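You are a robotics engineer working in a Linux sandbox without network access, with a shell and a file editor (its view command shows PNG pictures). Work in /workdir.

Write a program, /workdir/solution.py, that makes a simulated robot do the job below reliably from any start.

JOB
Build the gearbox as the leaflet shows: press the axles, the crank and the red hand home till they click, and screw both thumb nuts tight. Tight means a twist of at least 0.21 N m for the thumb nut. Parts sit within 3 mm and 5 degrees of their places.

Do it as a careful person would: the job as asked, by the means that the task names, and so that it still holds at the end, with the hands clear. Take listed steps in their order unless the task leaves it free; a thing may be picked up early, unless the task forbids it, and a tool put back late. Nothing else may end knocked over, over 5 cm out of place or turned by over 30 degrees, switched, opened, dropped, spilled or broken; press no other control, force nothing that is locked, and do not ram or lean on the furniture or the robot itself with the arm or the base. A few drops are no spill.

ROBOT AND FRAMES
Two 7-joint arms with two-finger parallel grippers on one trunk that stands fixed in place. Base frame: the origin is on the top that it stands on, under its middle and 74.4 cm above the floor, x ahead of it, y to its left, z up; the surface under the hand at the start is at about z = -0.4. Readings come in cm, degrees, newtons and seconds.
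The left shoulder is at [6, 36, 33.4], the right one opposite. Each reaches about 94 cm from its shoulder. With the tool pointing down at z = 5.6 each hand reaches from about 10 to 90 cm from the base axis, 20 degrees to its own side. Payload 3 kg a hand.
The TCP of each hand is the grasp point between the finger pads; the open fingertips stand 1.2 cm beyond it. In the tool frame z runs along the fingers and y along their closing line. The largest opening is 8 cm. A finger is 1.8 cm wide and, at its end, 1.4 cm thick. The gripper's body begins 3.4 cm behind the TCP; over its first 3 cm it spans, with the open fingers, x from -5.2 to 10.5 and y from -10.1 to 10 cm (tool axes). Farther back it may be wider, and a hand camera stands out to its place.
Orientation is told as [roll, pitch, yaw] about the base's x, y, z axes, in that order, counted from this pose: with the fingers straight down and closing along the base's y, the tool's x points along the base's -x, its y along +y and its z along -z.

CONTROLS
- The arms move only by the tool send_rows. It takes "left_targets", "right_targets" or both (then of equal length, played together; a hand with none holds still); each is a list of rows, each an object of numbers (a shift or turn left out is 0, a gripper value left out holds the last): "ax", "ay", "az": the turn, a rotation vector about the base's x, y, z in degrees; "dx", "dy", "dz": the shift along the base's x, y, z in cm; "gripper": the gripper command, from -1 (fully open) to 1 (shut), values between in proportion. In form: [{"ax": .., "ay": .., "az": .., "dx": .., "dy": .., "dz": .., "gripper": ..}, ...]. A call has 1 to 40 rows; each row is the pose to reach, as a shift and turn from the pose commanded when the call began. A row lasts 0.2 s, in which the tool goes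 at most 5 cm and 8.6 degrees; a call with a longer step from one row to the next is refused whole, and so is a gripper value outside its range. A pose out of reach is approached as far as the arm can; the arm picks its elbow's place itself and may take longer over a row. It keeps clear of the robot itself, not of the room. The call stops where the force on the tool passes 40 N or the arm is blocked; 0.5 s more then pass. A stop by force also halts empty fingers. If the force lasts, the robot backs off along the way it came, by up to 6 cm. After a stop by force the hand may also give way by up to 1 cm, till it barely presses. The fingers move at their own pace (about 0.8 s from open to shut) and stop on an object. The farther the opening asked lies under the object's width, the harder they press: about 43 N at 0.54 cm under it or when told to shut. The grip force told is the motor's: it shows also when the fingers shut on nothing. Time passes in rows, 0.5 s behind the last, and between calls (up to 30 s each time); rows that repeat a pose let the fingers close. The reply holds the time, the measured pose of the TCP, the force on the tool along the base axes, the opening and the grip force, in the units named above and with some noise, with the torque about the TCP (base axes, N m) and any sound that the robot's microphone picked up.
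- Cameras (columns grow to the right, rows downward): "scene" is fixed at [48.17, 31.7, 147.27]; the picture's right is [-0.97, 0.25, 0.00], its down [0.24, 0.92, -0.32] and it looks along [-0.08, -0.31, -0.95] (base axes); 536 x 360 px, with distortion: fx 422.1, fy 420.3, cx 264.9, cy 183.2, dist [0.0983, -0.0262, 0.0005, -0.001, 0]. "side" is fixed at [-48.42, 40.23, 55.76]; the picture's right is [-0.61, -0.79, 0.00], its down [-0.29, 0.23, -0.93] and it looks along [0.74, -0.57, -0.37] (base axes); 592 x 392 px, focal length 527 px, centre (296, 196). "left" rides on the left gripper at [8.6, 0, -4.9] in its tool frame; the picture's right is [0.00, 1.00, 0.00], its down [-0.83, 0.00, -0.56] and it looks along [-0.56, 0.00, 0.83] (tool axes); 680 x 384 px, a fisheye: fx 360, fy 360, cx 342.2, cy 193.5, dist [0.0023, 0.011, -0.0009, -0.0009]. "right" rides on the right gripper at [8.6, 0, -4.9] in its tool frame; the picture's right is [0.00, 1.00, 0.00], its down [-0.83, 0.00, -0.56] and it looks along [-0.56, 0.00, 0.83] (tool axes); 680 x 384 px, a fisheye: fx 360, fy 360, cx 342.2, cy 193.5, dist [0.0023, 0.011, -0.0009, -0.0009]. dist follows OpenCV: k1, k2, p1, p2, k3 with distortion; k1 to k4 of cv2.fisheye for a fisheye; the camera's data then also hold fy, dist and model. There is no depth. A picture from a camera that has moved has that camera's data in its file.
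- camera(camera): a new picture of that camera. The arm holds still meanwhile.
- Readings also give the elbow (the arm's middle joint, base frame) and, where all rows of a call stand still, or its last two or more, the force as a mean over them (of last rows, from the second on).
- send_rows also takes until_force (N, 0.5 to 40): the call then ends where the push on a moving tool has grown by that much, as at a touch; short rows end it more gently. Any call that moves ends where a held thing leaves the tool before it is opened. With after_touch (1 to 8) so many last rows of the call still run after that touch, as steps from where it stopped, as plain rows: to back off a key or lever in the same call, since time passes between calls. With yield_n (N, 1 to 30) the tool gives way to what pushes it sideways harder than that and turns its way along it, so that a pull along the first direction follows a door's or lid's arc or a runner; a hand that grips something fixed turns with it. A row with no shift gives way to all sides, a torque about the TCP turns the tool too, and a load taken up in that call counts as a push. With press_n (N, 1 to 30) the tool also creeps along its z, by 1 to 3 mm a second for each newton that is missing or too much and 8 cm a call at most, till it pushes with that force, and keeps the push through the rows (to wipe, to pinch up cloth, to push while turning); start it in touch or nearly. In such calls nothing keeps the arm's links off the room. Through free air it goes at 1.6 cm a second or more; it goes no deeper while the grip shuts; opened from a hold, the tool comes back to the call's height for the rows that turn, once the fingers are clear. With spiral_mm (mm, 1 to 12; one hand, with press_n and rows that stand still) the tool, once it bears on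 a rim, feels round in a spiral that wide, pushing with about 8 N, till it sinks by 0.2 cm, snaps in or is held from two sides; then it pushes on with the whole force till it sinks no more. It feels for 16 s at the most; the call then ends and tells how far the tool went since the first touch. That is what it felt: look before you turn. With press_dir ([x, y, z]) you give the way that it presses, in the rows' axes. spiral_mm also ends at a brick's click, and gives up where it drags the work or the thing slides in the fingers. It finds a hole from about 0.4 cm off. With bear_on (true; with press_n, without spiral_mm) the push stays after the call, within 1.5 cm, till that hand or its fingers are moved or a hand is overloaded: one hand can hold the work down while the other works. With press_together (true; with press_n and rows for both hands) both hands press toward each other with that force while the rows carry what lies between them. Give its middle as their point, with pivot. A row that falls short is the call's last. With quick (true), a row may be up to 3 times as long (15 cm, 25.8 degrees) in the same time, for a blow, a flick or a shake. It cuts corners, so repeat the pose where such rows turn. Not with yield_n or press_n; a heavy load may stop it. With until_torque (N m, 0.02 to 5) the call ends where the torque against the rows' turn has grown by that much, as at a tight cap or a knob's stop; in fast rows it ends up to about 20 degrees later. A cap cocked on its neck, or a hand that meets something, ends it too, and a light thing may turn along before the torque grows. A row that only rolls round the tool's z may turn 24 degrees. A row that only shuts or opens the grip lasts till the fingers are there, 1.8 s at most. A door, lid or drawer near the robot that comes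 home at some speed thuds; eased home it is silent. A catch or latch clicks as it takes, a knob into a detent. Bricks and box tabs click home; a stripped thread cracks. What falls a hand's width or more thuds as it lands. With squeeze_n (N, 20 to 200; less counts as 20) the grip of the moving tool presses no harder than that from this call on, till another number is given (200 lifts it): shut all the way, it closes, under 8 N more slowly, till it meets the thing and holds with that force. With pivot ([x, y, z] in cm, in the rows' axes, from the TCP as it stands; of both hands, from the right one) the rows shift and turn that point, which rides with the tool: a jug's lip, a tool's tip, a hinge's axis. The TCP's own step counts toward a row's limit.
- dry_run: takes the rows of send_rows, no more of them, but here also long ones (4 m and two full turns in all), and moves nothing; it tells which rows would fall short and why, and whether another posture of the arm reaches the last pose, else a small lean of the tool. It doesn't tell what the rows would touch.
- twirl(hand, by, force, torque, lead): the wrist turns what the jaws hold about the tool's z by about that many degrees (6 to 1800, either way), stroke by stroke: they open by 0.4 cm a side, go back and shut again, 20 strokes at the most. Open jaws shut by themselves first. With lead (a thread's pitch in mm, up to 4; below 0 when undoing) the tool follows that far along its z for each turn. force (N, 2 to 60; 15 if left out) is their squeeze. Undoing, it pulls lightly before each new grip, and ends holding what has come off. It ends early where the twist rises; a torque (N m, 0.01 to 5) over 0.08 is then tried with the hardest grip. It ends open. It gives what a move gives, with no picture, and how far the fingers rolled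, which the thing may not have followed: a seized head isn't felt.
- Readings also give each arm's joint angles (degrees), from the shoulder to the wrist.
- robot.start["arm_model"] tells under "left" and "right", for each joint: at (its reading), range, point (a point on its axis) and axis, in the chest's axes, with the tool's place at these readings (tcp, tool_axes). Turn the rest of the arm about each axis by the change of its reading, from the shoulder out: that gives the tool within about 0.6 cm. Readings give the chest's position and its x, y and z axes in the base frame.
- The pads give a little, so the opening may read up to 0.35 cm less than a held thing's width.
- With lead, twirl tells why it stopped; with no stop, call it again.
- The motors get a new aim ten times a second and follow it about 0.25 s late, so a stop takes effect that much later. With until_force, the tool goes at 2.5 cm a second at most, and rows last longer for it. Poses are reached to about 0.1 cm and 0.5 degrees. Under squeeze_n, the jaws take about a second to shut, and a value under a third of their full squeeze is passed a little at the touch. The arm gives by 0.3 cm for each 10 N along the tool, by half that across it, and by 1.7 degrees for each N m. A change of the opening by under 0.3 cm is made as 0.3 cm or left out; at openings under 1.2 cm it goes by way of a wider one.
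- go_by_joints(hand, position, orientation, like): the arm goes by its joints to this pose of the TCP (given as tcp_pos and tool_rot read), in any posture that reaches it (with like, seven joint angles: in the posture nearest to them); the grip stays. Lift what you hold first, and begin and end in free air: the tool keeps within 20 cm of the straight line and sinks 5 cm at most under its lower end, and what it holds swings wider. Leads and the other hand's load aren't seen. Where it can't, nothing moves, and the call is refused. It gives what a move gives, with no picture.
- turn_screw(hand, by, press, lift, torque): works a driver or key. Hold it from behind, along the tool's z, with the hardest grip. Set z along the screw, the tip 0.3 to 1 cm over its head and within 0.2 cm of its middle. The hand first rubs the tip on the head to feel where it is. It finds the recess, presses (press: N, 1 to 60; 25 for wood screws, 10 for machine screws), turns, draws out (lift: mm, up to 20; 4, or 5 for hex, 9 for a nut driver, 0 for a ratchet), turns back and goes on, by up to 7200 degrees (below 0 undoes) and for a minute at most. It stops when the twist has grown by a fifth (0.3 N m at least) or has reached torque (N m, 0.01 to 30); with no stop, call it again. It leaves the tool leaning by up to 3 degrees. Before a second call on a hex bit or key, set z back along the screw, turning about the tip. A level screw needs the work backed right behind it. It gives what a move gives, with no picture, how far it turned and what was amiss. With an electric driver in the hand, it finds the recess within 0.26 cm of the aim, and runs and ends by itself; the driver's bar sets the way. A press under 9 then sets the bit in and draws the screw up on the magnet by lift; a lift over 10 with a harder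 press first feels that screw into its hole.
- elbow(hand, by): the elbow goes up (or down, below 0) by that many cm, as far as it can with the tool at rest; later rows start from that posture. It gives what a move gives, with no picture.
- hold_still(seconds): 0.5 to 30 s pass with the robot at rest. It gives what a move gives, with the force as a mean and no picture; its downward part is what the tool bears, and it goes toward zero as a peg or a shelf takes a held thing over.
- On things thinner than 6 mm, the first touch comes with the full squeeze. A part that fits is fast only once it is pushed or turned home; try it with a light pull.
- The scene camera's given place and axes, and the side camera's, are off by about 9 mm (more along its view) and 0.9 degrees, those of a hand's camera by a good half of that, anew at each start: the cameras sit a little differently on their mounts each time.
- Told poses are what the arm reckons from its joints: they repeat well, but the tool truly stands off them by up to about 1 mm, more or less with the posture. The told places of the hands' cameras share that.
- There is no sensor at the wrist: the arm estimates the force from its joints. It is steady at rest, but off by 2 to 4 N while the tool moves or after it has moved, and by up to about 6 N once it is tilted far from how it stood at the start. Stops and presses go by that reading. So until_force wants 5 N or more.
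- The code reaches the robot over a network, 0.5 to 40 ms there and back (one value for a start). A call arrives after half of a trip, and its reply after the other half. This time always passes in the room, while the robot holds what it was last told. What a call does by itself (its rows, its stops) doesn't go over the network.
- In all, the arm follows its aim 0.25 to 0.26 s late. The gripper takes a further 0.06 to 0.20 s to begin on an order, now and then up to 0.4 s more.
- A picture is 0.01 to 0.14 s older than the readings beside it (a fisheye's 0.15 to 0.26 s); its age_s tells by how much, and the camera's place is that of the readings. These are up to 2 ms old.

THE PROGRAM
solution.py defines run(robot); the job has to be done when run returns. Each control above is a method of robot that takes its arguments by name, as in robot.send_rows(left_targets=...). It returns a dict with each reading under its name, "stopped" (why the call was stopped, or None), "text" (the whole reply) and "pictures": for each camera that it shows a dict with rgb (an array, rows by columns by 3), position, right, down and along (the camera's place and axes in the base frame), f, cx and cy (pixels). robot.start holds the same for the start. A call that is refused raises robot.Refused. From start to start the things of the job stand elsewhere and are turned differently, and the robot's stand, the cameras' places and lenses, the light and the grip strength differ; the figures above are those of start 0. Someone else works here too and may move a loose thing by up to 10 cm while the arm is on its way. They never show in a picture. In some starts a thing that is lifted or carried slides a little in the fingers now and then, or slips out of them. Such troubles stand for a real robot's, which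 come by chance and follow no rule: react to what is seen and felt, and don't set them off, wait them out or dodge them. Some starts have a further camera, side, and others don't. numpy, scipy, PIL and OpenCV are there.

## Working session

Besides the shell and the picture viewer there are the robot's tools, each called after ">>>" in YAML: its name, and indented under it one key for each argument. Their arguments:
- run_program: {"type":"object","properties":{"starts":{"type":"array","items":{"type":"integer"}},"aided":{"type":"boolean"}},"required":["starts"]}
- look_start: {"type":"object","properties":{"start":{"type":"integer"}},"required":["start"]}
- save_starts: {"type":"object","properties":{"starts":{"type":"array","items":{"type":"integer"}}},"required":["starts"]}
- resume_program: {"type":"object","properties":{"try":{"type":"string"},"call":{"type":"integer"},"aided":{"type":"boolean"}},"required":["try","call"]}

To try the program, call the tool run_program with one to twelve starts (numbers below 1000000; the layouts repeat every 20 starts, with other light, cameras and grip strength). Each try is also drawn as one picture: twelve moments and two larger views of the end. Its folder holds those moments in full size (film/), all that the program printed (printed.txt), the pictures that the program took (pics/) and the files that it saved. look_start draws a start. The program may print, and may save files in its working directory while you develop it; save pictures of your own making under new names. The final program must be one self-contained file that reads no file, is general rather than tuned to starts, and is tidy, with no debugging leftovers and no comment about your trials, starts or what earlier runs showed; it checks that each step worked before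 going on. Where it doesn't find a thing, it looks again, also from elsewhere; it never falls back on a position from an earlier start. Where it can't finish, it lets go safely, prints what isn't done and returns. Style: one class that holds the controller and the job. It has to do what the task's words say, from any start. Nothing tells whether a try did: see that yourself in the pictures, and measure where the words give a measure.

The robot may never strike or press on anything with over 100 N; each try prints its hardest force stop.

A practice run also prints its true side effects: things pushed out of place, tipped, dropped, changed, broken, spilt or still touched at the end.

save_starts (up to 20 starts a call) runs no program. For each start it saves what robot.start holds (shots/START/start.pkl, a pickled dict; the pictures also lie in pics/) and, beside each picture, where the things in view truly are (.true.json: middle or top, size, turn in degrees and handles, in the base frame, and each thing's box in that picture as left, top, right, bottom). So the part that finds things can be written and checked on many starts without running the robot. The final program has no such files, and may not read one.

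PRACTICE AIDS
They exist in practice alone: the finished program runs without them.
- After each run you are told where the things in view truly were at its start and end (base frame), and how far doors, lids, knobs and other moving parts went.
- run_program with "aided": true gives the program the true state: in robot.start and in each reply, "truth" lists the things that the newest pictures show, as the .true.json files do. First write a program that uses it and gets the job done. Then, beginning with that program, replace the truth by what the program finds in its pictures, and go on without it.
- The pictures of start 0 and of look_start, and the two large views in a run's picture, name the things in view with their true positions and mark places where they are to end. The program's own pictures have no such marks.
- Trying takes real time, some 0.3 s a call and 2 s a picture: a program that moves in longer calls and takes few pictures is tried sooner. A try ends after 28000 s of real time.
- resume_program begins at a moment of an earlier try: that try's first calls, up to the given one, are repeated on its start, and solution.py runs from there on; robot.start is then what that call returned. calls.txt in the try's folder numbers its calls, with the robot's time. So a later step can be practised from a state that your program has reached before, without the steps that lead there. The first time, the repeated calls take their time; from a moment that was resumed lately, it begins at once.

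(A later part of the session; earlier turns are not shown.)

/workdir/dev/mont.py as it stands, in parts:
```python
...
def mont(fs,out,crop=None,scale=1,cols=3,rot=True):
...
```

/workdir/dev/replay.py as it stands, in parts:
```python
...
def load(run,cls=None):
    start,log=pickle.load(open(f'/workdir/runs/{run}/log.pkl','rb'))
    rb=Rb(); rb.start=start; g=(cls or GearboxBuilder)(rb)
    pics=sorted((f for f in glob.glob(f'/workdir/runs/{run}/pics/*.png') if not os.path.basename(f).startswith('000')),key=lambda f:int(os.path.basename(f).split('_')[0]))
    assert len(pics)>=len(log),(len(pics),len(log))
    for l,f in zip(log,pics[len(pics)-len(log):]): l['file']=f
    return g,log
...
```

```bash
cd /workdir; cat src/10_head.py src/15_things.py src/16_init.py; cat dev/tail.py
```

```text
"""Builds the gearbox of the leaflet with two arms and their hand cameras.

Lengths are in cm, angles in degrees and forces in N. Places are in the robot's base frame,
and a pose is a 4 x 4 matrix.
"""
import re
from contextlib import suppress
from functools import partial
from heapq import merge
from itertools import islice, product
from types import SimpleNamespace

import cv2
import numpy as np
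from scipy.sparse.csgraph import dijkstra
from scipy.spatial import ConvexHull
from scipy.spatial.transform import Rotation


class GearboxBuilder:
    """The controller (kinematics, collision checks, moves, vision) and the assembly job."""

    # ------------------------------------------------------------------ the robot
    HANDS = ("left", "right")
    SIDE = {"left": 1, "right": -1}
    DOWN = np.diag([-1.0, 1.0, -1.0, 1.0])
    # Modified Denavit-Hartenberg rows: length, sine of the twist, offset.
    LINKS = ((0, 0, 0), (0, -1, 0), (0, 1, 31.6), (8.25, 1, 0), (-8.25, -1, 38.4), (0, 1, 0), (8.8, 1, 0))
    TOOL_LENGTH = 20.7
    JOINT_SIGN = {"left": np.array([-1, 1, -1, -1, -1, -1, -1]), "right": np.array([1, 1, 1, -1, 1, -1, 1])}
    JOINT_ZERO = np.array([0, 0, 0, 0, 0, 180, 0])
    JOINT_WEIGHT = np.array([1, 1, 0.7, 0.8, 0.4, 0.4, 0.2])
    # Balls that cover an arm: link, centre in the link's frame, radius.
    ARM = np.array([
        (0, -1, 0, -28.4, 8), (0, -7, 0, -29, 9),
        (1, 0, -7.5, 0, 6), (1, 0, -3, -6, 5.5), (1, 0, 0, -12, 6), (1, 0, 0, -18, 7.5),
        (2, 0, 0, 0, 6), (2, 0, 0, 7.5, 6), (2, 0, -7, 3, 6), (2, 0, -12, 0, 6), (2, 0, -17, 0, 6),
        (3, 0, 0, -10, 6), (3, 0, 0, -6, 5), (3, 8, 6, 0, 5.5), (3, 8, 0, 0, 5.5),
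        (4, -8, 9.5, 0, 6), (4, 0, 0, 6, 5.5), (4, -8, 6, 0, 5.5), (4, -8.25, 16.4, 0, 6),
        (5, 0, 7.5, 0, 5.5), (5, 0, 4, -17, 4), (6, 0, 0, 0, 5), (6, 8.8, -1, 0, 4.8), (6, 8.8, 3.5, 0, 5.2),
        (7, 0, 0, 7, 4.8)])
    # Balls that cover the gripper's body and its camera, in the tool frame.
    PALM = np.array(
        [(0, y, -5.7, 2.3) for y in range(-8, 9, 2)] + [(0, y, -9.5, 3.0) for y in (-7.4, -3.7, 0, 3.7, 7.4)]
        + [(x, y, -4.4, 1.0) for x in (-1, 1) for y in (-9.2, 9.2)]
        + [(0, -6.5, -13, 2.8), (0, 6.5, -13, 2.8), (9.0, 0, -7.0, 2.0), (5.5, 0, -7.5, 1.5), (-3.5, 0, -7.2, 2.2)]
        + [(x, y, z, 0.7) for x, z in ((8.75, -5.05), (-4.7, -5.05)) for y in (-1.2, 1.2)])
    # The robot keeps its grippers out of a drum round each arm's foot: how far its axis lies ahead and inward
    # of the shoulder's, its radius, its bottom and its top.
    DRUM = (0.55, 9.65, 3.1, 14.5)
    # Balls that cover the mast between the arms and the head on it.
    MAST = np.array(
        [(0, 0, 1, 6.2), (0, 0, 5, 6.0)] + [(x, y, 11.2, 2.2) for x in (3.5, 6.8) for y in (-1.5, 1.5)]
        + [(-4.5, 0, 11.5, 3.5), (-9.5, 0, 12, 4.5), (-20, 0, 104, 14)]
        + [(-0.21 * z, 0, 12 + z, 3.0) for z in range(0, 90, 4)])
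    # Corners of a generous hull round one finger, from its pad outward.
    FINGER = np.array([(x, y, z) for x in (-1.4, 1.4) for y, z in ((-0.2, 1.6), (1.9, 1.6), (-0.2, -3.4), (3.6, -3.4))])
    # The corner of each open finger that faces the camera, and the middle of the pads along the tool.
    TIPS = {"neutral": [np.array([(0.87, 4.05 * side, 0.93), (0.87, 5.45 * side, 0.93), (0.87, 5.45 * side, -0.55)])
                        for side in (1, -1)]}
    CAMERA = (8.6, 0, -4.9)
    PAD = 0.35
    # The most by which the arm gives for each newton, and a push that takes the stiffest fit home.
    GIVE, FIRM = 0.06, 32
    MOST_STRAIN = 4.0
    # Leans of the tool about the fingers' closing line; at those over zero the camera is on the upper side.
    TILTS = (0, 20, -20, 32, -32, 41, -41, 50, 56)

    # ------------------------------------------------------------------ the things
    # A colour is where all its rows are positive. A row weighs log(R/G), log(G/B) and log brightness,
    # each taken relative to the table's wood, and adds a constant.
    COLOURS = {
        "any": ((0, 0, 0, 1),),
        "wood": ((1, 0, 0, .06), (-1, 0, 0, .06), (0, 1, 0, .1), (0, -1, 0, .1)),
        "beech": ((1, .2, 0, -.052), (-1, 0, 0, .2), (-1, .6, 0, .075), (0, -1, -.15, .27)),
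        "grey": ((-.5, -.85, 0, -.17), (0, 1, 0, .55), (1, -.6, 0, .2), (-1, .6, 0, .09), (0, 0, .3, .3)),
        "neutral": ((-.5, -.85, 0, -.1), (0, 1, 0, .55)),
        "steel": ((-.5, -.85, 0, -.14), (0, 1, 0, .55)),
        "blue": ((0, -1, 0, -.5),),
        "green": ((-1, .6, 0, -.3),),
        "orange": ((1, -.17, 0, -.22), (-.4, 1, 0, .2), (.6, .5, .1, -.15)),
        "red": ((1, -.6, 0, -.48), (.4, -1, 0, -.2)),
        "brass": ((0, 1, .15, -.27), (-1, .17, 0, .2), (1, 0, 0, .2)),
        "brown": ((1, -.6, 0, -.085), (-1, .6, 0, .35), (0, 0, -.3, -.04), (-1, 0, 0, .36)),
        "black": ((0, -.3, -.3, -.35), (1, -.6, 0, .2), (-1, .6, 0, .12), (0, 1, 0, .6), (0, -1, 0, .3))}
    COLOURS["white"] = COLOURS["grey"]
    # The thickness of the plates under the arms' feet, and the friction of a part on the table.
    FOOT_PLATE, FRICTION = 0.2, 0.5
    # No part is let go leaning so that it stands taller than this.
    TALLEST = 8.5
    # The base's thickness, its holes and studs along its length, and the slots of the axles' holder.
    PLATE = 2.0
    HOLES = (-8.175, -2.725, 2.725, 8.175)
    STUDS = (-14.48, 14.48)
    STUD_TOP = 10.8
    SLOTS = (-6, -2, 2, 6)
    # The studs' pitch, and the twist in N m that a nut has to resist: 0.21 and a margin for the reading.
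    PITCH, TIGHT = 0.125, 0.3
    # Where a hole is felt for, in turn: along the fingers' pads, where a part may be off most, and across them.
    PECKS = ((0, 0), (0.2, 0), (-0.2, 0), (0, 0.18), (0, -0.18), (0.4, 0), (-0.4, 0),
             (0.25, 0.2), (-0.25, -0.2), (0.25, -0.2), (-0.25, 0.2), (0.6, 0), (-0.6, 0))
    # Turns at which a wheel is tried, ever finer, over the pitch of its 24 teeth.
    MESHING = (0, 7.5, -3.75, 3.75, -5.6, -1.9, 1.9, 5.6)
    # The map of the table has cells of 1 cm and reaches this far each way from the robot.
    MAP = 130
    # The leaflet leans back from its lower edge by at least this slope, and is no higher than this.
    LEAN, LEAFLET_TOP = 0.4, 28.5
    # The leaflet's steps: the part, its place along the base, the height of its foot over the table
    # where it meets its hole or pin and where it is home, and how it goes on.
    STEPS = (
        [("axle", x, 2.0, 0.8, "press") for x in HOLES]
        + [(f"{size} collar", x, 8.1, 2.0, "slide") for size, x in zip(("short", "short", "medium", "tall"), HOLES)]
        + [("pinion", HOLES[0], 8.1, 3.0, "slide"), ("white gear", HOLES[1], 8.1, 3.0, "mesh"),
           ("blue gear", HOLES[2], 8.1, 4.1, "mesh"), ("green gear", HOLES[3], 8.1, 5.2, "mesh")]
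        + [("sleeve", x, 10.8, 2.0, "slide") for x in STUDS]
        + [("bridge", 0.0, 10.8, 7.35, "slide"), ("ring", HOLES[3], 10.5, 8.35, "slide")]
        + [("nut", x, 10.8, 8.35, "screw") for x in STUDS]
        + [("crank", HOLES[0], 9.9, 8.87, "press"), ("red hand", HOLES[3], 10.5, 9.52, "press")])

    class Setback(Exception):
        """A try did not work out: what went wrong, and the things that have to be looked for."""

    def __init__(self, robot):
        self.robot, self.state = robot, robot.start
        self.random = np.random.default_rng(0)
        model = robot.start["arm_model"]
        self.shoulder = {hand: np.add(robot.start["chest position"], model[hand]["point"][0]) for hand in self.HANDS}
        self.limits = {hand: np.array(model[hand]["range"]) for hand in self.HANDS}
        self.seating = {hand: np.eye(4) for hand in self.HANDS}
        self.aim = {hand: self.tool(hand) for hand in self.HANDS}
        self.barred = {hand: [] for hand in self.HANDS}
        self.trail = {hand: [self.joints(hand)] for hand in self.HANDS}
        self.tints = {hand: [] for hand in self.HANDS}
        self.kinds = self.catalogue()
        self.parts, self.base, self.load = [], None, None
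        self.clicked = False
        self.steps = [SimpleNamespace(name=name, x=x, entry=entry, home=home, how=how)
                      for name, x, entry, home, how in self.STEPS]
        self.table = -0.5
        self.wood = np.zeros((2 * self.MAP, 2 * self.MAP), np.uint8)
        self.margin = np.full(self.wood.shape, -99.0)
        self.free = np.array([(self.shoulder[hand] + 14 * self.toward(angle) - (back, 0, 0))[:2]
                              for hand in self.HANDS for angle in range(0, 360, 45) for back in (0, 20)])
        self.walls = self.backward = None
        for hand in self.HANDS:
            self.widen_room(self.robot_balls(hand, self.joints(hand))[:, :2])


# ---- development tail
import time, pickle, traceback
np.set_printoptions(suppress=True, linewidth=200, precision=2)
TN={'gearbox base':'base','short brass collar':'short collar','medium brass collar':'medium collar','tall brass collar':'tall collar','input pinion':'pinion','output gear':'green gear','pillar sleeve':'sleeve','wooden bridge':'bridge','scale ring':'ring','steel axle':'axle','thumb nut':'nut','indicator hand':'red hand','crank':'crank'}
class Dev(GearboxBuilder):
    fuse=None; todrop=0; drop=0; n=0; cur=None; skip=(); early=True
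    def __init__(self,robot):
        self.log=[]; self.t0=time.time(); self.keys=set(robot.start)-{'heard'}; self.states={}
        if 'arm_model' not in robot.start: robot.start['arm_model']=pickle.load(open('/workdir/runs/%s/log.pkl'%open('/workdir/dev/resume.txt').read().split()[0],'rb'))[0]['arm_model']
        if 'time' not in robot.start: robot.start.update(robot.hold_still(seconds=.5))
        super().__init__(robot)
    def call(self,control,**a):
        if self.load and self.fuse is not None:
            self.fuse-=1
            if self.fuse<0 or control=='hold_still':
                self.fuse=None; h=self.load.hand; print('  DROP',self.cur.name,self.tool(h)[:3,3].round())
                for v in (1-min(self.opening(h)+1.2,8)/4,1): self.robot.send_rows(**{h+'_targets':[{'gripper':v}]}); self.n+=1
        self.n+=1; old=self.state
        h=a.get('hand') or ('left' if 'left_targets' in a else 'right')
        try: super().call(control,**a)
        except self.robot.Refused as e:
            self.n-=1; print(f'    #{self.n} REFUSED',control,e); raise
        finally:
          r=self.state
          if control!='hold_still' and r is not old or r.get('heard'):
            o={k:v for k,v in a.items() if not k.endswith('targets') and k not in('hand','position','orientation','like')}
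            x={k:v for k,v in r.items() if k not in self.keys and 'mean' not in k and k!='truth' and 'allow' not in k and 'so far' not in k and 'stopped' not in k}
            print(f'    #{self.n}',h[0],control[:4],o or '',np.array(r[h+'_tcp_pos']),np.array(r[h+'_tool_rot']),'F',np.array(r[h+'_ft_force']),'Tz',r[h+'_wrist_torque'][2],'op',r[h+'_opening'],r[h+'_finger_force'],(r['stopped'] or '').split(';')[0].split(': ')[-1][:70],x or '')
    def free_turn(self,*a):
        self.n+=1; k=super().free_turn(*a); print('  free turn',k*8); return k
    def look(self,hand):
        self.call('hold_still',seconds=0.7); r=self.robot.camera(camera=hand); self.n+=1; p=r['pictures'][hand]
        self.log.append(dict(n=self.n,hand=hand,tool=self.tool(hand),opening=self.opening(hand),truth=r.get('truth'),seating=dict(self.seating),table=self.table,cur=self.cur and self.cur.name,
            by=traceback.extract_stack()[-2].name+'<'+traceback.extract_stack()[-4].name,held=self.load and self.load.held,
            parts=[(q.name,q.pose.copy(),q.seat) for q in self.parts],joints={h:self.joints(h) for h in self.HANDS},pic={k:v for k,v in p.items() if k!='rgb'}))
        T=[t for t in r.get('truth') or [] if self.cur and (TN.get(t['name'])==self.cur.name or t['name']=='double gear' and self.cur.name==('white gear' if t['size'][2]>4 else 'blue gear') or t['name'] not in TN and t['name']!='double gear' and self.cur.name.split()[-1] in t['name'])]
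        T=sorted(T,key=lambda t:self.apart(t['centre'],self.tool(hand)[:3,3]))[:1]
        print(f'    #{self.n} look',*[(t['centre'],t.get('yaw'),t.get('tilt'),t.get('foot_top_z')) for t in T])
        return self.view(hand,p,self.tool(hand),self.opening(hand))
    def survey(self):
        if self.state['time']>1:
            run,n,*m=open('/workdir/dev/resume.txt').read().split()
            st=pickle.loads(pickle.load(open(f'/workdir/runs/{run}/states.pkl','rb'))[int(n)]); k=st.pop('index'); vars(self).update(st); self.n=int((m or [n])[0]); self.skip=set(range(k)); self.early=False
            for p in self.parts: p.kind=self.kinds[p.name]
            exec(open('/workdir/dev/patch.py').read(),dict(globals(),self=self)); return
        super().survey()
        exec(open('/workdir/dev/fresh.py').read(),dict(globals(),self=self))
        print('table',round(self.table,3))
        for p in self.parts: print('part',p.name,p.pose[:3,3],round(p.belief,2))
    def persist(self,action,step):
        k=[s is step for s in self.steps].index(True)
        if k in self.skip or action==self.make_room and not self.early: return
        if action==self.attempt:
            self.todrop=self.drop and self.rng.random()<self.drop
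            self.states[self.n]=pickle.dumps(dict({k:getattr(self,k) for k in 'parts base seating table wood margin free walls tints backward'.split()},index=k))
            print('STEP',k,'#',self.n,step.name,step.x,'t',self.state['time'],'real',round(time.time()-self.t0),'base',self.base.pose[:3,3],round(self.heading(self.base.pose[:3,0]),2),flush=True)
        super().persist(action,step)
    def pick(self,p):
        self.cur=p.part; was=p.part.pose[:3,3].copy(); print('  pick',p.part.name,p.hand,was,'tilt',p.tilt,'w',round(p.width,1),'cost',round(p.cost,2),p.joints.round())
        if self.todrop: self.todrop=0; self.fuse=int(self.rng.integers(1,6))
        super().pick(p); print('  picked: op',self.load.width,'held',self.load.held[:3,3])
    def drags(self,part):
        for s in super().drags(part):
            print('  drag',part.name,s.hand,s.shift,Rotation.from_matrix((s.way[0]@self.DOWN)[:3,:3]).as_euler('yxz',degrees=True).round(),s.way[2][:3,3],s.joints.round()); self.cur=part; yield s
    def put_down(self,s):
        p=self.load.part; super().put_down(s); print('  put down',p.name,p.pose[:3,3],round(p.pose[2,2],2))
    def feel(self,x,top,*a,**k):
        r=super().feel(x,top,*a,**k); print('  feel',x,round(top,2),'->',round(r,3)); return r
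    def agreement(self,v,s,p):
        r=super().agreement(v,s,p); by=traceback.extract_stack()[-2].name
        if by in('pick','settle','thread'): print('  agree',by,r and round(r,2))
        return r
    def sight_base(self,hand):
        was=self.base.pose.copy(); super().sight_base(hand); d=self.difference(self.base.pose,was)[[0,1,5]]
        if np.abs(d[:2]).max()>.15: print('  base moved',d)
    def support(self,*a):
        r=super().support(*a); print('  support' if r<.55 else '    #%d support'%self.n,round(r,2)); return r
    def locate(self,part,*a):
        was=part.pose[:3,3].copy(); super().locate(part,*a); print('  located',part.name,was,'->',part.pose[:3,3],'up',round(part.pose[2,2],2),'belief',round(part.belief,2))
def run(robot):
    g=Dev(robot)
    try: g.build()
    except Exception: print(traceback.format_exc())
    pickle.dump(({k:v for k,v in robot.start.items() if k!='pictures'},g.log),open('log.pkl','wb'))
    pickle.dump(g.states,open('states.pkl','wb'))
    print('END t',g.state['time'],'real',round(time.time()-g.t0)); print(' '*3000)
```

```bash
cd /workdir; cat src/40_survey.py
```

```text
    # ================================================================== looking round
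    def look(self, hand):
        """A picture from a hand, taken once the arm has come to rest."""
        self.call("hold_still", seconds=0.7)
        return self.view(hand, self.robot.camera(camera=hand)["pictures"][hand], self.tool(hand), self.opening(hand))

    def look_from(self, hand, pose):
        """A picture from a pose, or None if the arm does not get there."""
        station = next(self.stations(hand, [SimpleNamespace(way=[pose], opening=self.opening(hand), cost=0)]), None)
        return self.look(hand) if station and self.travel(hand, station.joints) else None

    def inspect(self, place, count, height=14.0):
        """Pictures of a place from just above everything that stands there, each from another side."""
        views, options = [], []
        for bearing, pitch, (slant, extra) in product(range(0, 360, 20), (0, -20, 25), ((34, 0), (45, 2), (25, 8))):
            tool = self.pose(yaw=bearing, pitch=pitch) @ self.DOWN
            eye = self.apply(tool, self.CAMERA) + (0, 0, self.table + height + extra)
            spot = place - self.toward(bearing) * (eye[2] - place[2]) * np.tan(np.radians(slant - pitch / 2))
            tool[:3, 3] = (*(spot - eye)[:2], self.table + height + extra)
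            options.append(SimpleNamespace(way=[tool], opening=8, bearing=bearing, cost=abs(pitch) / 40 + extra / 8))
        with suppress(self.Setback):
            while len(views) < count:
                station = self.go_to(self.both_stations(options, self.blocks()))
                views.append(self.look(station.hand))
                options = [option for option in options if abs(self.wrap(option.bearing - station.bearing)) > 70]
        return views

    def sweep(self, shift=0.0):
        """Pictures of the table all round both arms, from above everything that stands on it."""
        views = []
        for hand in self.HANDS:
            self.park(self.other(hand))
            for bearing, reach, pitch in ((-72, 36, 36), (-40, 34, 40), (-40, 44, 5), (-3, 44, 5), (-3, 34, 40),
                                          (35, 34, 40), (35, 44, 5), (70, 34, 36)):
                bearing = bearing * self.SIDE[hand] + shift
                place = self.shoulder[hand] * (1, 1, 0) + self.toward(bearing) * reach + (0, 0, 33)
                view = self.look_from(hand, self.pose(place, bearing, pitch) @ self.DOWN)
                if view:
                    self.chart(view)
                    views.append(view)
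        self.outline_unknown()
        return views

    def calibrate(self, hand, views, over_base, rise=0.7):
        """Works out how a camera sits on its mount from the fingers in some views and the base in others."""
        fingers = [SimpleNamespace(**{**vars(view), "hidden": view.border}) for view in views]
        mounts = np.array([np.linalg.inv(view.tool) @ view.told for view in views])

        def cameras(values):
            around = [np.linalg.inv(self.nudged(self.base.pose, values[6:])) @ view.told for view in over_base]
            return np.array([*mounts, *around]) @ self.nudged(np.eye(4), values)

        shapes = [self.TIPS] * len(views) + [self.kinds["base"].shape] * len(over_base)
        values = self.adjust(fingers + over_base, shapes, cameras,
                             (0.5, 0.5, 0.8, 0.5, 0.5, 0.5, 1, 1, rise, 0.1, 0.1, 2), (40, 25, 14, 8, 4, 3, 2))
        self.seating[hand] = self.nudged(np.eye(4), values)
        if over_base:
            self.base.pose = self.nudged(self.base.pose, values[6:] * (1, 1, 1, 0, 0, 1))

    def circle_base(self, hand):
        """Pictures of the base from one spot above it, with the wrist turned between them."""
        self.park(self.other(hand))
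        line = (self.base.pose[:3, 3] - self.shoulder[hand]) * (1, 1, 0)
        place = self.shoulder[hand] * (1, 1, 0) + self.toward(self.heading(line)) * np.clip(np.hypot(*line[:2]), 36, 68)
        views = [self.look_from(hand, self.pose(place + (0, 0, 16), self.heading(line) + turn * self.SIDE[hand])
                                @ self.DOWN) for turn in (90, 0, -90, -180)]
        return [view for view in views if view]

    def identify(self, views, names, fallen=False, least=0.55):
        """Adds the things of some kinds to the parts, looking closer where in doubt; returns the kinds still short."""
        inspected, doubts = [], [None]
        while doubts and len(inspected) < 12 - 7 * fallen:
            colours = {self.kinds[name].colour for name in names if self.lacking(name)}
            found = [part for name, kind in self.kinds.items() if kind.colour in colours
                     for part in self.candidates(views, name, fallen)]
            seen, doubts = list(self.parts), []
            for part in sorted(found, key=lambda part: -part.belief):
                if not self.claimed(self.middle(part), part.kind, seen):
                    seen.append(part)
                    close = any(self.apart(self.centre(part), place) < 3 for place in inspected)
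                    sure = part.belief > (least if close else 0.75 + fallen)
                    if sure and part.name in names and self.lacking(part.name):
                        self.parts.append(part)
                    elif part.belief > least - 0.2 and not close:
                        doubts.append(part)
            colours = {self.kinds[name].colour for name in names if self.lacking(name)}
            doubts = {part.kind.colour: self.centre(part) for part in doubts[::-1] if part.kind.colour in colours}
            for place in doubts.values():
                inspected.append(place)
                views = views + self.inspect(place, 3)
        return [name for name in names if self.lacking(name)]

    def lacking(self, name):
        return self.kinds[name].count - sum(part.name == name for part in self.parts)

    def search(self, views, names, fallen):
        """Looks for things of some kinds in some views, then all over the table; returns the kinds still short."""
        for shift in (18, -18):
            if not self.identify(views, names, fallen, 0.68 if fallen else 0.55):
                return []
            views = self.sweep(shift)
            if self.base:
                views += self.inspect(self.apply(self.base.pose, (shift / 2, 0, self.PLATE)), 3, 18)
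            fallen = fallen or shift < 0
        return self.identify(views, names, fallen)

    def gauge(self, fingers):
        """Calibrates both cameras on the base, whose height is felt, and on some views of the fingers."""
        close = {}
        for hand in self.HANDS[::-1]:
            close[hand], before = self.circle_base(hand), (self.seating[hand], self.base.pose)
            self.calibrate(hand, fingers[hand], close[hand])
            if not self.base.confirmed and any(self.support(view, self.base.kind.shape, self.base.pose) < 0.3
                                               for view in close[hand]):
                self.seating[hand], self.base.pose = before
                raise self.Setback("the base is not where it was", self.base)
        self.table = self.base.pose[2, 3]
        self.table += self.feel(0, self.PLATE)
        for hand in self.HANDS:
            self.base.pose[2, 3] = self.table
            self.calibrate(hand, fingers[hand], close[hand], 0.02)
        return True

    def survey(self):
        """Maps the table, calibrates the cameras and finds the parts."""
        for hand in self.HANDS:
            self.chart(self.look(hand))
        for hand in self.HANDS:
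            self.park(hand)
            self.chart(self.look(hand))
        views = self.sweep()
        own = {hand: [view for view in views if view.hand == hand] for hand in self.HANDS}
        for hand in self.HANDS:
            self.calibrate(hand, own[hand], [])
        if self.search(views, ["base"], False):
            raise self.Setback("the base was not found")
        self.base = self.parts[0]
        self.persist(lambda _: self.gauge({hand: own[hand][:4] for hand in self.HANDS}), self.steps[0])
        self.search(views, [name for name in self.kinds if name not in ("base", "axle")], False)
        for holder, slot in product(self.loose("holder"), self.SLOTS):
            self.parts.append(self.part("axle", holder.pose @ self.pose((slot, 0, 0.6)), holder.belief))
        grid = np.array(list(product(range(-20, 90), range(-100, 101), [self.table])))
        self.wood[self.cells(grid[self.block_gaps(grid, self.blocks()) < 3])] = 1

    def loose(self, name):
        return [part for part in self.parts if part.name == name and part.seat is None]

    def locate(self, part, guesses=()):
        """Finds a thing again that has slipped or was moved: at some guessed poses, near by, or anywhere."""
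        kind, before, riders = part.kind, part.pose, self.riders(part)
        views = self.inspect(np.r_[self.centre(part)[:2], self.table + 2], 3, 16)
        poses = [*guesses] + [self.refit(views, kind, pose, (9, 6, 4), 0.6 * (abs(pose[2, 2]) < 0.2 and pose[2, 3] > 2))
                              for pose in (before, *guesses) if views]
        found = max((self.part(part.name, pose, self.belief(views, kind, pose)) for pose in poses if views),
                    key=lambda trial: trial.belief, default=self.part(part.name, before, 1))
        self.parts = [other for other in self.parts if other is not part]
        count, overlap = len(self.parts), max(kind.length / 2, 1.4)
        if found.belief < 0.55 or any(
                rival.belief > found.belief + 0.1 and self.apart(self.middle(rival), self.middle(found)) < overlap
                for rival in self.candidates(views * (found.belief < 0.85), part.name, True)):
            self.search(views, [part.name], True)
            if len(self.parts) == count:
                raise self.Setback(f"the {part.name} is lost")
            found = self.parts.pop(count)
        part.confirmed = np.linalg.norm(self.middle(found) - self.middle(part)) < 0.3
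        part.pose, part.belief = found.pose, found.belief
        if part.name == "holder":
            part.pose = part.pose @ self.pose(yaw=180 * (part.pose[:3, 0] @ before[:3, 0] < 0))
        for rider in riders:
            rider.pose = part.pose @ np.linalg.inv(before) @ rider.pose
        self.parts.append(part)

    def riders(self, thing):
        """The parts that move along with a thing: the axles in the holder, or what is on the base's pins."""
        return [part for part in self.parts if part is not thing and (
            thing.name == "holder" and self.in_holder(part.pose, thing.pose)
            or thing is self.base and any(self.on_pin(part.pose, step) for step in self.steps))]

    @staticmethod
    def in_holder(pose, holder):
        return pose[2, 2] > 0.99 and (np.abs((np.linalg.inv(holder) @ pose)[:3, 3]) < (7, 1, 1)).all()

    def holders_of(self, pose):
        return [holder for holder in self.loose("holder") if self.in_holder(pose, holder.pose)]

    def blocks(self, without=None, finished=False):
        """The things on the table as rounded blocks: x, y, yaw, half length, half width, rounding, top.

        One part may be left out, and the gearbox may be taken as finished.
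        """
        left_out = without, self.load and self.load.part
        things = [(part.kind, self.place_of(part)) for part in self.parts
                  if all(part is not other for other in left_out)]
        things += [(self.kinds[step.name], self.base.pose @ self.seat(step)) for step in self.steps if finished]
        rows = []
        for kind, pose in things:
            solids = [solid for solids in kind.shape.values() for solid in solids]
            if kind is self.kinds["base"]:
                solids = kind.shape["grey"] + [self.cylinder(0.4, 0, self.STUD_TOP, x) for x in self.STUDS]
            for solid in solids:
                corners = self.apply(pose, solid)
                centre, size, yaw = cv2.minAreaRect(corners[:, :2].astype(np.float32))
                rounding = min(size) / 2 * (len(solid) > 8 and abs(pose[2, 2]) > 0.9)
                top = corners[:, 2].max() - 0.25 * (min(size) > 3)
                rows.append((*centre, yaw, size[0] / 2 - rounding, size[1] / 2 - rounding, rounding, top))
        return np.reshape(rows, (-1, 7))

    def place_of(self, part):
        return part.pose if part.seat is None else self.base.pose @ part.seat
```

```bash
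cd /workdir; grep -n -A16 "^  drag" runs/059_start1071/printed.txt | cut -c1-190 | grep -v "go_b" | head -90; grep -n "located" runs/059_start1071/printed.txt | head
```

```text
111:  drag short collar left [-14.88   1.86   0.  ] [-27.   1.  65.] [ 4.34 21.13  2.34] [ -12.   67.   73.  172.  -83.   85. -141.]
112-    #98 l send  [25.57 52.46 69.28] [-0.1 10.1 40. ] F [-0.3 -1.6 -1.4] Tz 0.06 op 8.0 0.1  
115:  drag short collar left [-14.86  -2.06   0.  ] [-27.   1.  65.] [ 4.34 21.13  2.34] [ -12.   67.   73.  172.  -83.   85. -141.]
116:  drag short collar right [3.95 3.07 0.  ] [-22.  -7. 140.] [11.32 22.39  2.86] [ 49.  38.  30. 129. -10.   2. -60.]
117-    #101 r send  [ 31.52 -36.03  69.32] [ 0.1 10.1  0.1] F [0.4 0.3 0.1] Tz 0.07 op 8.0 0.1  
121-    #105 r send  [11.31 22.41  3.35] [ -7.6 -21.3 142.9] F [ 0.1  0.3 -0.7] Tz 0.04 op 8.0 0.0  
122-    #106 r send {'until_force': 7} [11.3  22.4   2.79] [ -7.2 -21.3 142.8] F [ 0.5  1.2 -0.3] Tz 0.1 op 8.0 0.1 the force on the tool changed by as much as was asked 
123-    #107 r send  [11.28 22.41  3.01] [ -7.3 -21.3 142.8] F [ 0.1  1.1 -1.5] Tz 0.17 op 8.0 0.0  
124-    #108 r send {'until_force': 7} [11.32 22.43  2.79] [ -7.2 -21.3 142.8] F [0.6 1.5 0.3] Tz 0.25 op 8.0 0.1 the force on the tool changed by as much as was asked 
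125-    #109 r send  [11.33 22.45  2.75] [ -6.8 -21.3 142.7] F [1.1 0.2 6.1] Tz 0.3 op 8.0 0.0  
126-    #110 r send {'until_force': 30} [15.2  25.4   2.71] [ -6.5 -21.3 142.5] F [-0.8 -0.4  6.2] Tz 0.09 op 8.0 0.1  
127-    #111 r send  [15.2  25.4   2.71] [ -6.6 -21.3 142.5] F [-0.8 -0.4  6.3] Tz 0.1 op 8.0 0.1  
128-    #112 r send  [15.23 25.39  3.63] [ -7.2 -21.3 142.8] F [1.  1.  0.4] Tz -0.01 op 8.0 0.1  
129-    #113 r send  [15.55 24.99  5.02] [ -7.4 -21.3 142.8] F [ 1.   1.2 -0.8] Tz 0.14 op 8.0 0.1  
130-Setback: no hand got at the short collar.
--
162:  drag short collar left [ 2.01 -2.23  0.  ] [ 43.   5. -83.] [18.77 28.43  2.72] [ 59.   7.  -6. 172. -35.  43.   6.]
167-    #145 l send  [18.82 28.38  3.19] [  6.9  42.9 -78.1] F [-1.1  0.3 -2.7] Tz 0.03 op 8.0 0.1  
168-    #146 l send {'until_force': 7} [18.83 28.38  2.87] [  7.1  42.9 -77.9] F [-0.8 -0.9  1.3] Tz 0.0 op 8.0 0.0 the force on the tool changed by as much as was asked 
169-    #147 l send  [18.8  28.43  3.12] [  6.9  42.9 -78.1] F [ 0.6 -0.2 -1.8] Tz 0.09 op 8.0 0.0  
170-    #148 l send {'until_force': 7} [18.79 28.4   2.89] [  7.1  42.9 -77.9] F [ 0.3 -1.2 -0.7] Tz 0.15 op 8.0 0.1 the force on the tool changed by as much as was asked 
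171-    #149 l send  [18.81 28.39  2.82] [  8.   43.  -77.1] F [-0.9  1.8  9.8] Tz 0.27 op 8.0 0.1  
172-    #150 l send {'until_force': 30} [20.73 26.31  2.82] [  8.2  43.2 -76.6] F [-3.4  4.2 10.7] Tz 0.32 op 7.98 0.0  
173-    #151 l send  [20.74 26.3   2.81] [  8.2  43.2 -76.7] F [-3.4  4.1 11. ] Tz 0.31 op 7.98 0.0  
174-    #152 l send  [20.73 26.2   3.72] [  7.   42.9 -78. ] F [ 0.2  0.2 -1.5] Tz 0.13 op 8.0 0.1  
175-    #153 l send  [20.82 25.18  4.86] [  6.9  42.9 -78. ] F [-0.1  0.2 -2. ] Tz 0.0 op 8.0 0.0  
176-Setback: no hand got at the short collar.
178-    #156 look ([27.9, 10.1, 0.2], -95.0, 0, [-0.3, 0.7])
--
190:  drag short collar right [4.98 0.47 0.  ] [ 54. -17.   0.] [14.13 23.24  3.64] [56. 54. 15. 86. 32. 78. 60.]
193-    #172 r send  [14.1  23.19  4.19] [-27.2  50.6 -21.6] F [ 1.8  0.9 -4. ] Tz 0.3 op 8.0 0.0  
194-    #173 r send {'until_force': 7} [14.13 23.24  3.58] [-27.   50.3 -21.5] F [ 2.3 -0.3 -1.6] Tz 0.1 op 8.0 0.1 the force on the tool changed by as much as was asked 
195-    #174 r send  [14.14 23.19  3.8 ] [-27.2  50.6 -21.6] F [ 2.2  0.4 -4.5] Tz 0.17 op 8.0 0.2  
196-    #175 r send {'until_force': 7} [14.17 23.2   3.62] [-27.1  50.5 -21.5] F [ 1.5  0.7 -3. ] Tz 0.19 op 8.0 0.1 the force on the tool changed by as much as was asked 
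197-    #176 r send  [14.14 23.25  3.54] [-26.5  49.9 -21.4] F [ 0.  -0.7  2.3] Tz 0.13 op 8.0 0.0  
198-    #177 r send {'until_force': 30} [18.97 23.74  3.58] [-26.7  50.3 -21. ] F [-2.8  1.1  4.1] Tz 0.31 op 8.0 0.1  
199-    #178 r send  [18.97 23.74  3.58] [-26.7  50.3 -21. ] F [-2.8  1.1  4.1] Tz 0.31 op 8.0 0.1  
200-    #179 r send  [19.07 23.6   4.49] [-27.3  50.8 -21.6] F [ 1.5  0.8 -4.5] Tz 0.05 op 8.0 0.0  
201-    #180 r send  [20.36 23.91  5.33] [-27.4  50.8 -21.7] F [ 1.4  2.3 -4. ] Tz 0.22 op 8.0 0.0  
202-Setback: no hand got at the short collar.
205-    #184 look ([27.9, 10.1, 0.2], -95.0, 0, [-0.3, 0.7])
--
214:  drag short collar right [-1.43 -4.79  0.  ] [-29.  -4. 121.] [18.42 30.67  2.65] [ 45.  49.  31. 112. -15.   3. -44.]
217-    #197 r send  [18.49 30.66  3.17] [ -4.6 -28.9 123.1] F [ 0.7  1.4 -1.4] Tz 0.13 op 8.0 0.0  
218-    #198 r send {'until_force': 7} [18.5  30.64  2.55] [ -4.5 -28.9 123.1] F [0.  1.6 0.3] Tz 0.09 op 8.0 0.1 the force on the tool changed by as much as was asked 
219-    #199 r send  [18.41 30.66  2.74] [ -4.7 -28.9 123.1] F [ 0.4  2.7 -1.4] Tz 0.05 op 8.0 0.1  
220-    #200 r send {'until_force': 7} [18.39 30.65  2.56] [ -4.5 -28.9 123.1] F [-0.1  1.9  0.7] Tz 0.07 op 8.0 0.0 the force on the tool changed by as much as was asked 
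221-    #201 r send  [18.4  30.66  2.53] [ -4.2 -29.  123. ] F [0.  0.5 5.6] Tz 0.11 op 8.0 0.1  
222-    #202 r send {'until_force': 30} [17.06 26.02  2.55] [ -4.5 -29.  122.6] F [1.1 3.1 5.9] Tz 0.07 op 7.95 0.0  
223-    #203 r send  [17.06 26.02  2.54] [ -4.5 -29.  122.6] F [1.  3.1 5.9] Tz 0.07 op 7.95 0.1  
224-    #204 r send  [16.99 25.86  3.4 ] [ -4.8 -28.8 122.9] F [ 0.9  1.8 -0.4] Tz 0.09 op 8.0 0.0  
225-    #205 r send  [17.25 25.16  4.78] [ -4.8 -28.8 123. ] F [-0.3  1.7 -1. ] Tz 0.06 op 8.0 0.1  
226-Setback: no hand got at the short collar.
228-    #208 look ([12.1, 23.4, 0.2], -106.0, 0, [-0.3, 0.7])
137:  located short collar [12.35 21.97 -0.16] -> [11.89 21.82 -0.16] up 1.0 belief 0.92
189:  located short collar [15.42 25.73 -0.16] -> [13.39 28.   -0.16] up 1.0 belief 0.85
213:  located short collar [18.37 28.47 -0.16] -> [13.57 28.1  -0.17] up 1.0 belief 0.86
232:  located short collar [12.13 23.31 -0.17] -> [12.22 23.48 -0.17] up 1.0 belief 0.93
```

```bash
cd /workdir; cat > /tmp/m.py <<'E'
import sys; sys.path.insert(0,'dev')
from mont import mont
import glob
fs=[]
for n in (119,123,132,169,172,175,200,205,208): fs+=glob.glob(f'runs/060_start131/pics/{n:03d}_*.png')
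print(fs)
mont(fs,'v/m131.png',cols=3,scale=.8)
E
python3 /tmp/m.py; cat src/18_kinds.py
```

```text
['runs/060_start131/pics/200_left.png']

    # ================================================================== the kit
    def catalogue(self):
        """Every kind of thing: its coloured solids (z is its axis, 0 its foot) and the ways it can lie."""
        cylinder, box = self.cylinder, self.box

        def kind(count, shape, hold=(0, 0), rests=((0, 0),), falls=(), **traits):
            corners = np.vstack([np.vstack(solids) for solids in shape.values()])
            colour, solids = next(iter(shape.items()))
            cue = np.vstack(solids)

            def resting(pitch, roll=0):
                pose = self.pose(pitch=pitch, roll=roll)
                return self.raised(pose, -self.apply(pose, corners)[:, 2].min() * bool(pitch or roll))

            return SimpleNamespace(**{**dict(
                count=count, shape=shape, grip=hold[0], width=hold[1], corners=corners, colour=colour,
                height=corners[:, 2].max(), top=corners[np.hypot(*corners.T[:2]) < 2.5, 2].max(initial=0),
                length=np.ptp(cue, axis=0).max(), rests=[resting(*angles) for angles in rests],
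                falls=[resting(*np.atleast_1d(angles)) for angles in falls],
                middle=(solids[0].mean(0) + (cue.min(0) + cue.max(0)) / 2) / 2,
                area=ConvexHull(cue, qhull_options="QJ").area / 4, match=0.3,
                turns=1, shifts=(0,), skews=range(-75, 91, 15), mirror=0.0, ends=1, sway=35, straddle=0.0), **traits})

        def turned(colour, *steps):
            return {colour: [cylinder(radius, 0, top) for radius, top in steps]}

        label = box((9.5, 15.5), (-4.7, -2.9), (self.PLATE + 0.04,))
        pointer = np.array([(x, y, z) for x, y in ((0.9, 0.4), (0.9, -0.4), (2.35, 0)) for z in (0, 0.45)])
        bearings = [cylinder(0.97 if 5 < abs(x) < 10 else 0.46, 1, 1, x) for x in self.HOLES + self.STUDS]
        return {
            "base": kind(1, {"green": [label], "orange": [label * (-1, 1, 1)],
                             "grey": [box((-16.5, 16.5), (-5, 5), (self.PLATE,))],
                             "any": [cylinder(0.43, self.PLATE, self.PLATE, x) for x in self.HOLES]}, turns=2),
            "holder": kind(1, {"beech": [box((-8.5, 8.5), (-2.5, 2.5), (0, 3))]}, turns=2),
            "axle": kind(4, turned("steel", (0.39, 7.45)), (5.8, 0.8), rests=(), falls=(90, 57),
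                         mirror=7.45, ends=2, sway=-1),
            "short collar": kind(2, turned("brass", (0.9, 1.0)), (1.0, 1.8), falls=(90,), ends=2),
            "medium collar": kind(1, turned("brass", (0.9, 2.1)), (1.5, 1.8), falls=(90,), ends=2, sway=24),
            "tall collar": kind(1, turned("brass", (0.9, 3.2)), (2.5, 1.8), falls=(90,), ends=2, sway=16),
            "pinion": kind(1, turned("orange", (1.85, 1), (0.9, 5.6), (0.5, 6.85)), (4.6, 1.8), falls=(103,), sway=24),
            "white gear": kind(1, turned("white", (3.55, 1), (1.05, 4.3)), (3.4, 2.1), falls=(130,), straddle=1.3),
            "blue gear": kind(1, turned("blue", (3.55, 1), (1.05, 3.2)), (3.1, 2.1), falls=(141,), straddle=1.3),
            "green gear": kind(1, turned("green", (3.55, 1), (0.9, 4.05), (0.5, 5.3)), (3.1, 1.8), falls=(127,)),
            "sleeve": kind(2, turned("black", (1.1, 5.35)), (4.7, 2.2), falls=(90,), ends=2, sway=12, straddle=1.3),
            "bridge": kind(1, {"brown": [box((-16.45, 16.45), (-1.58, 1.58), (0, 1))], "any": bearings}, (1.0, 3.2),
                           turns=2, shifts=(0, 3, -3, 6, -6, 10, -10, 15, -15), skews=(0,), match=0.78),
            "ring": kind(1, turned("brass", (2.5, 0.9)), (1.0, 5.0), straddle=2.6),
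            "nut": kind(2, {"brass": [cylinder(1.48, 0.5, 1.6), cylinder(0.7, 0, 0.6)]}, (1.2, 3.0),
                        falls=(90, 180), sway=20, straddle=1.3),
            "crank": kind(1, {"orange": [cylinder(1.1, 0, 1.6), box((0, 3.92), (-0.65, 0.65), (0, 0.6))],
                              "black": [cylinder(0.57, 0.6, 2.8, 3.33)]}, (1.6, 2.2), ((6.5, 90), (6.5, -90), (0, 0)),
                          turns=8, skews=range(-45, 46, 15)),
            "red hand": kind(1, {"red": [cylinder(1.1, 0, 1.6), pointer]}, (1.45, 2.2),
                             falls=((28, 90), (28, -90), (0, 180)), turns=12)}
```

```bash
cd /workdir; cat dev/replay.py; cat > /tmp/t.py <<'E'
import sys; sys.path.insert(0,'dev')
from replay import *
g,L=load('059_start1071')
for l in L:
    if 60<l['n']<260:
        print(l['n'],l['hand'],l['by'],[(t['centre'],t.get('yaw')) for t in l['truth'] or [] if 'short' in t['name']],[(t['centre'],t['yaw']) for t in l['truth'] or [] if 'base' in t['name']])
E
OMP_NUM_THREADS=1 python3 /tmp/t.py
```

```text
from off import *
import os,json
from PIL import Image
def load(run,cls=None):
    start,log=pickle.load(open(f'/workdir/runs/{run}/log.pkl','rb'))
    rb=Rb(); rb.start=start; g=(cls or GearboxBuilder)(rb)
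    pics=sorted((f for f in glob.glob(f'/workdir/runs/{run}/pics/*.png') if not os.path.basename(f).startswith('000')),key=lambda f:int(os.path.basename(f).split('_')[0]))
    assert len(pics)>=len(log),(len(pics),len(log))
    for l,f in zip(log,pics[len(pics)-len(log):]): l['file']=f
    return g,log
def mk(g,l):
    p=dict(l['pic']); p['rgb']=np.array(Image.open(l['file']).convert('RGB'))
    return g.view(l['hand'],p,l['tool'],l['opening'])
def state(run,n=None):
    g,log=load(run); S=pickle.load(open(f'/workdir/runs/{run}/states.pkl','rb')); n=n or min(S)
    st=pickle.loads(S[n]); k=st.pop('left'); vars(g).update(st); g.steps=g.steps[-k:]
    for p in g.parts: p.kind=g.kinds[p.name]
    g.state=dict(g.state); g.widen_room(g.free)
    for h in g.HANDS: g.state[h+'_joint angles']=g.rest_posture(h)
    return g,log
SURV=sorted(os.path.basename(d) for d in glob.glob('/workdir/runs/02[78]_start*'))
TN={'gearbox base':'base','short brass collar':'short collar','medium brass collar':'medium collar','tall brass collar':'tall collar','input pinion':'pinion','output gear':'green gear','pillar sleeve':'sleeve','wooden bridge':'bridge','scale ring':'ring','steel axle':'axle','thumb nut':'nut','indicator hand':'red hand','crank':'crank','axle holder':'holder','leaflet':'leaflet'}
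def tname(t): return TN.get(t['name']) or ('white gear' if t['size'][2]>4 else 'blue gear')
def truth(log): return [(tname(t),np.array(t['centre']),t) for t in {(t['name'],round(t['centre'][0]),round(t['centre'][1])):t for l in log for t in l['truth'] or []}.values()]
def report(g,T):
    out=[]
    for name,c,t in T:
        d=min([g.apart(p.pose[:3,3],c) for p in g.parts if p.name==name]+[99])
        if d>.45: out.append(f'{name}@{c[:2].round()} {d:.1f}')
    out+=[f'lack {n}' for n in ('nut','crank','red hand','holder') if g.lacking(n)]
    return out,[f'{p.name} {p.belief:.2f}' for p in g.parts if p.belief<.5 and p.name!='axle']
def layout(run):
    g,log=state(run)
    g.parts=[r for r in pickle.load(open('/workdir/data/id.pkl','rb')) if r[0]==run][0][1]
    g.parts=[g.part(p.name,p.pose,p.belief) for p in g.parts]
    g.base=[p for p in g.parts if p.name=='base'][0]
    g.steps=[SimpleNamespace(name=n,x=x,entry=e,home=h,how=w) for n,x,e,h,w in g.STEPS]
    return g
63 left look_from<gauge [([13.3, 28.0, 0.2], -107.0), ([8.2, 18.9, 0.2], -35.0)] [([25.1, 24.3, 5.1], -130.0)]
66 left look_from<gauge [([13.3, 28.0, 0.2], -107.0), ([8.2, 18.9, 0.2], -35.0)] [([25.1, 24.3, 5.1], -130.0)]
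69 left look_from<gauge [([13.3, 28.0, 0.2], -107.0), ([8.2, 18.9, 0.2], -35.0)] [([25.1, 24.3, 5.1], -130.0)]
73 left sight_base<feel [([13.3, 28.0, 0.2], -107.0), ([8.2, 18.9, 0.2], -35.0)] [([25.1, 24.3, 5.1], -130.0)]
85 right pick<make_room [([13.3, 28.0, 0.2], -107.0), ([8.2, 18.9, 0.2], -35.0)] [([25.1, 24.3, 5.1], -130.0)]
117 right inspect<locate [([13.3, 28.0, 0.2], -107.0), ([11.8, 21.8, 0.2], -35.0)] [([25.1, 24.3, 5.1], -130.0)]
121 right inspect<locate [([13.3, 28.0, 0.2], -107.0), ([11.8, 21.8, 0.2], -35.0)] [([25.1, 24.3, 5.1], -130.0)]
128 right pick<make_room [([13.3, 28.0, 0.2], -107.0), ([11.8, 21.8, 0.2], -35.0)] [([25.1, 24.3, 5.1], -130.0)]
156 left inspect<locate [([13.3, 28.0, 0.2], -107.0), ([27.9, 10.1, 0.2], -95.0)] [([25.1, 24.3, 5.1], -130.0)]
162 right inspect<locate [([13.3, 28.0, 0.2], -107.0), ([27.9, 10.1, 0.2], -95.0)] [([25.1, 24.3, 5.1], -130.0)]
165 right inspect<search [([13.3, 28.0, 0.2], -107.0), ([27.9, 10.1, 0.2], -95.0)] [([25.1, 24.3, 5.1], -130.0)]
169 right inspect<search [([13.3, 28.0, 0.2], -107.0), ([27.9, 10.1, 0.2], -95.0)] [([25.1, 24.3, 5.1], -130.0)]
184 right inspect<locate [([13.5, 28.0, 0.2], -106.0), ([27.9, 10.1, 0.2], -95.0)] [([25.1, 24.3, 5.1], -130.0)]
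187 right inspect<locate [([13.5, 28.0, 0.2], -106.0), ([27.9, 10.1, 0.2], -95.0)] [([25.1, 24.3, 5.1], -130.0)]
190 right inspect<search [([13.5, 28.0, 0.2], -106.0), ([27.9, 10.1, 0.2], -95.0)] [([25.1, 24.3, 5.1], -130.0)]
194 right inspect<search [([13.5, 28.0, 0.2], -106.0), ([27.9, 10.1, 0.2], -95.0)] [([25.1, 24.3, 5.1], -130.0)]
208 right inspect<locate [([12.1, 23.4, 0.2], -106.0), ([27.9, 10.1, 0.2], -95.0)] [([25.1, 24.3, 5.1], -130.0)]
212 right inspect<locate [([12.1, 23.4, 0.2], -106.0), ([27.9, 10.1, 0.2], -95.0)] [([25.1, 24.3, 5.1], -130.0)]
218 right pick<make_room [([12.1, 23.4, 0.2], -106.0), ([27.9, 10.1, 0.2], -95.0)] [([25.1, 24.3, 5.1], -130.0)]
234 right pick<attempt [([23.9, -4.0, 0.2], 44.0), ([27.9, 10.1, 0.2], -95.0)] [([25.1, 24.3, 5.1], -130.0)]
243 right sight_base<thread [([23.9, -4.0, 0.2], 44.0), ([27.9, 10.1, 0.2], -95.0)] [([25.1, 24.3, 5.1], -130.0)]
256 left pick<attempt [([23.9, -4.0, 0.2], 44.0), ([27.9, 10.1, 0.2], -95.0)] [([25.1, 24.3, 5.1], -130.0)]
```

```bash
cd /workdir; ls runs/060_start131/pics/*.png | xargs -n1 basename | tr '\n' ' '; ls runs/059_start1071/pics/*.png | xargs -n1 basename | head -50| tr '\n' ' '
```

```text
000_left.png 000_right.png 000_scene.png 000_side.png 002_left.png 004_right.png 008_left.png 011_right.png 018_left.png 021_left.png 025_left.png 028_left.png 032_left.png 035_left.png 039_left.png 042_left.png 047_right.png 051_right.png 054_right.png 058_right.png 063_right.png 071_left.png 074_left.png 078_left.png 082_left.png 086_left.png 098_left.png 107_right.png 143_right.png 147_right.png 158_right.png 168_right.png 200_left.png 203_left.png 206_left.png 210_left.png 217_right.png 233_right.png 239_left.png 242_left.png 250_right.png 259_right.png 279_left.png 288_left.png 300_left.png 308_left.png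 311_left.png 314_left.png 317_left.png 320_left.png 324_left.png 328_left.png 337_left.png 349_left.png 358_left.png 375_right.png 383_right.png 391_right.png 396_right.png 400_right.png 404_right.png 408_right.png 412_right.png 416_right.png 420_right.png 424_right.png 428_right.png 432_right.png 436_right.png 440_right.png 443_right.png 448_right.png 452_right.png 456_right.png 459_right.png 463_right.png 468_right.png 472_right.png 475_right.png 479_right.png 483_right.png 488_right.png 491_right.png 495_right.png 499_right.png 503_right.png 507_right.png 511_right.png 515_right.png 519_right.png 522_right.png 526_right.png 531_right.png 535_right.png 538_right.png 542_right.png 546_right.png 550_right.png 554_right.png 558_right.png 562_right.png 566_right.png 569_right.png 573_right.png 578_right.png 582_right.png 000_left.png 000_right.png 000_scene.png 000_side.png 002_left.png 004_right.png 008_left.png 013_right.png 018_left.png 021_left.png 025_left.png 028_left.png 032_left.png 035_left.png 039_left.png 042_left.png 047_right.png 050_right.png 054_right.png 058_right.png 063_right.png 072_left.png 076_left.png 079_left.png 083_left.png 088_left.png 1028_right.png 103_right.png 1040_left.png 1056_left.png 1065_left.png 1078_right.png 1087_right.png 1100_right.png 141_right.png 145_right.png 154_right.png 185_left.png 192_right.png 195_right.png 199_right.png 216_right.png 219_right.png 222_right.png 226_right.png 241_right.png 245_right.png 252_right.png 269_right.png 279_right.png xargs: basename: terminated by signal 13
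```

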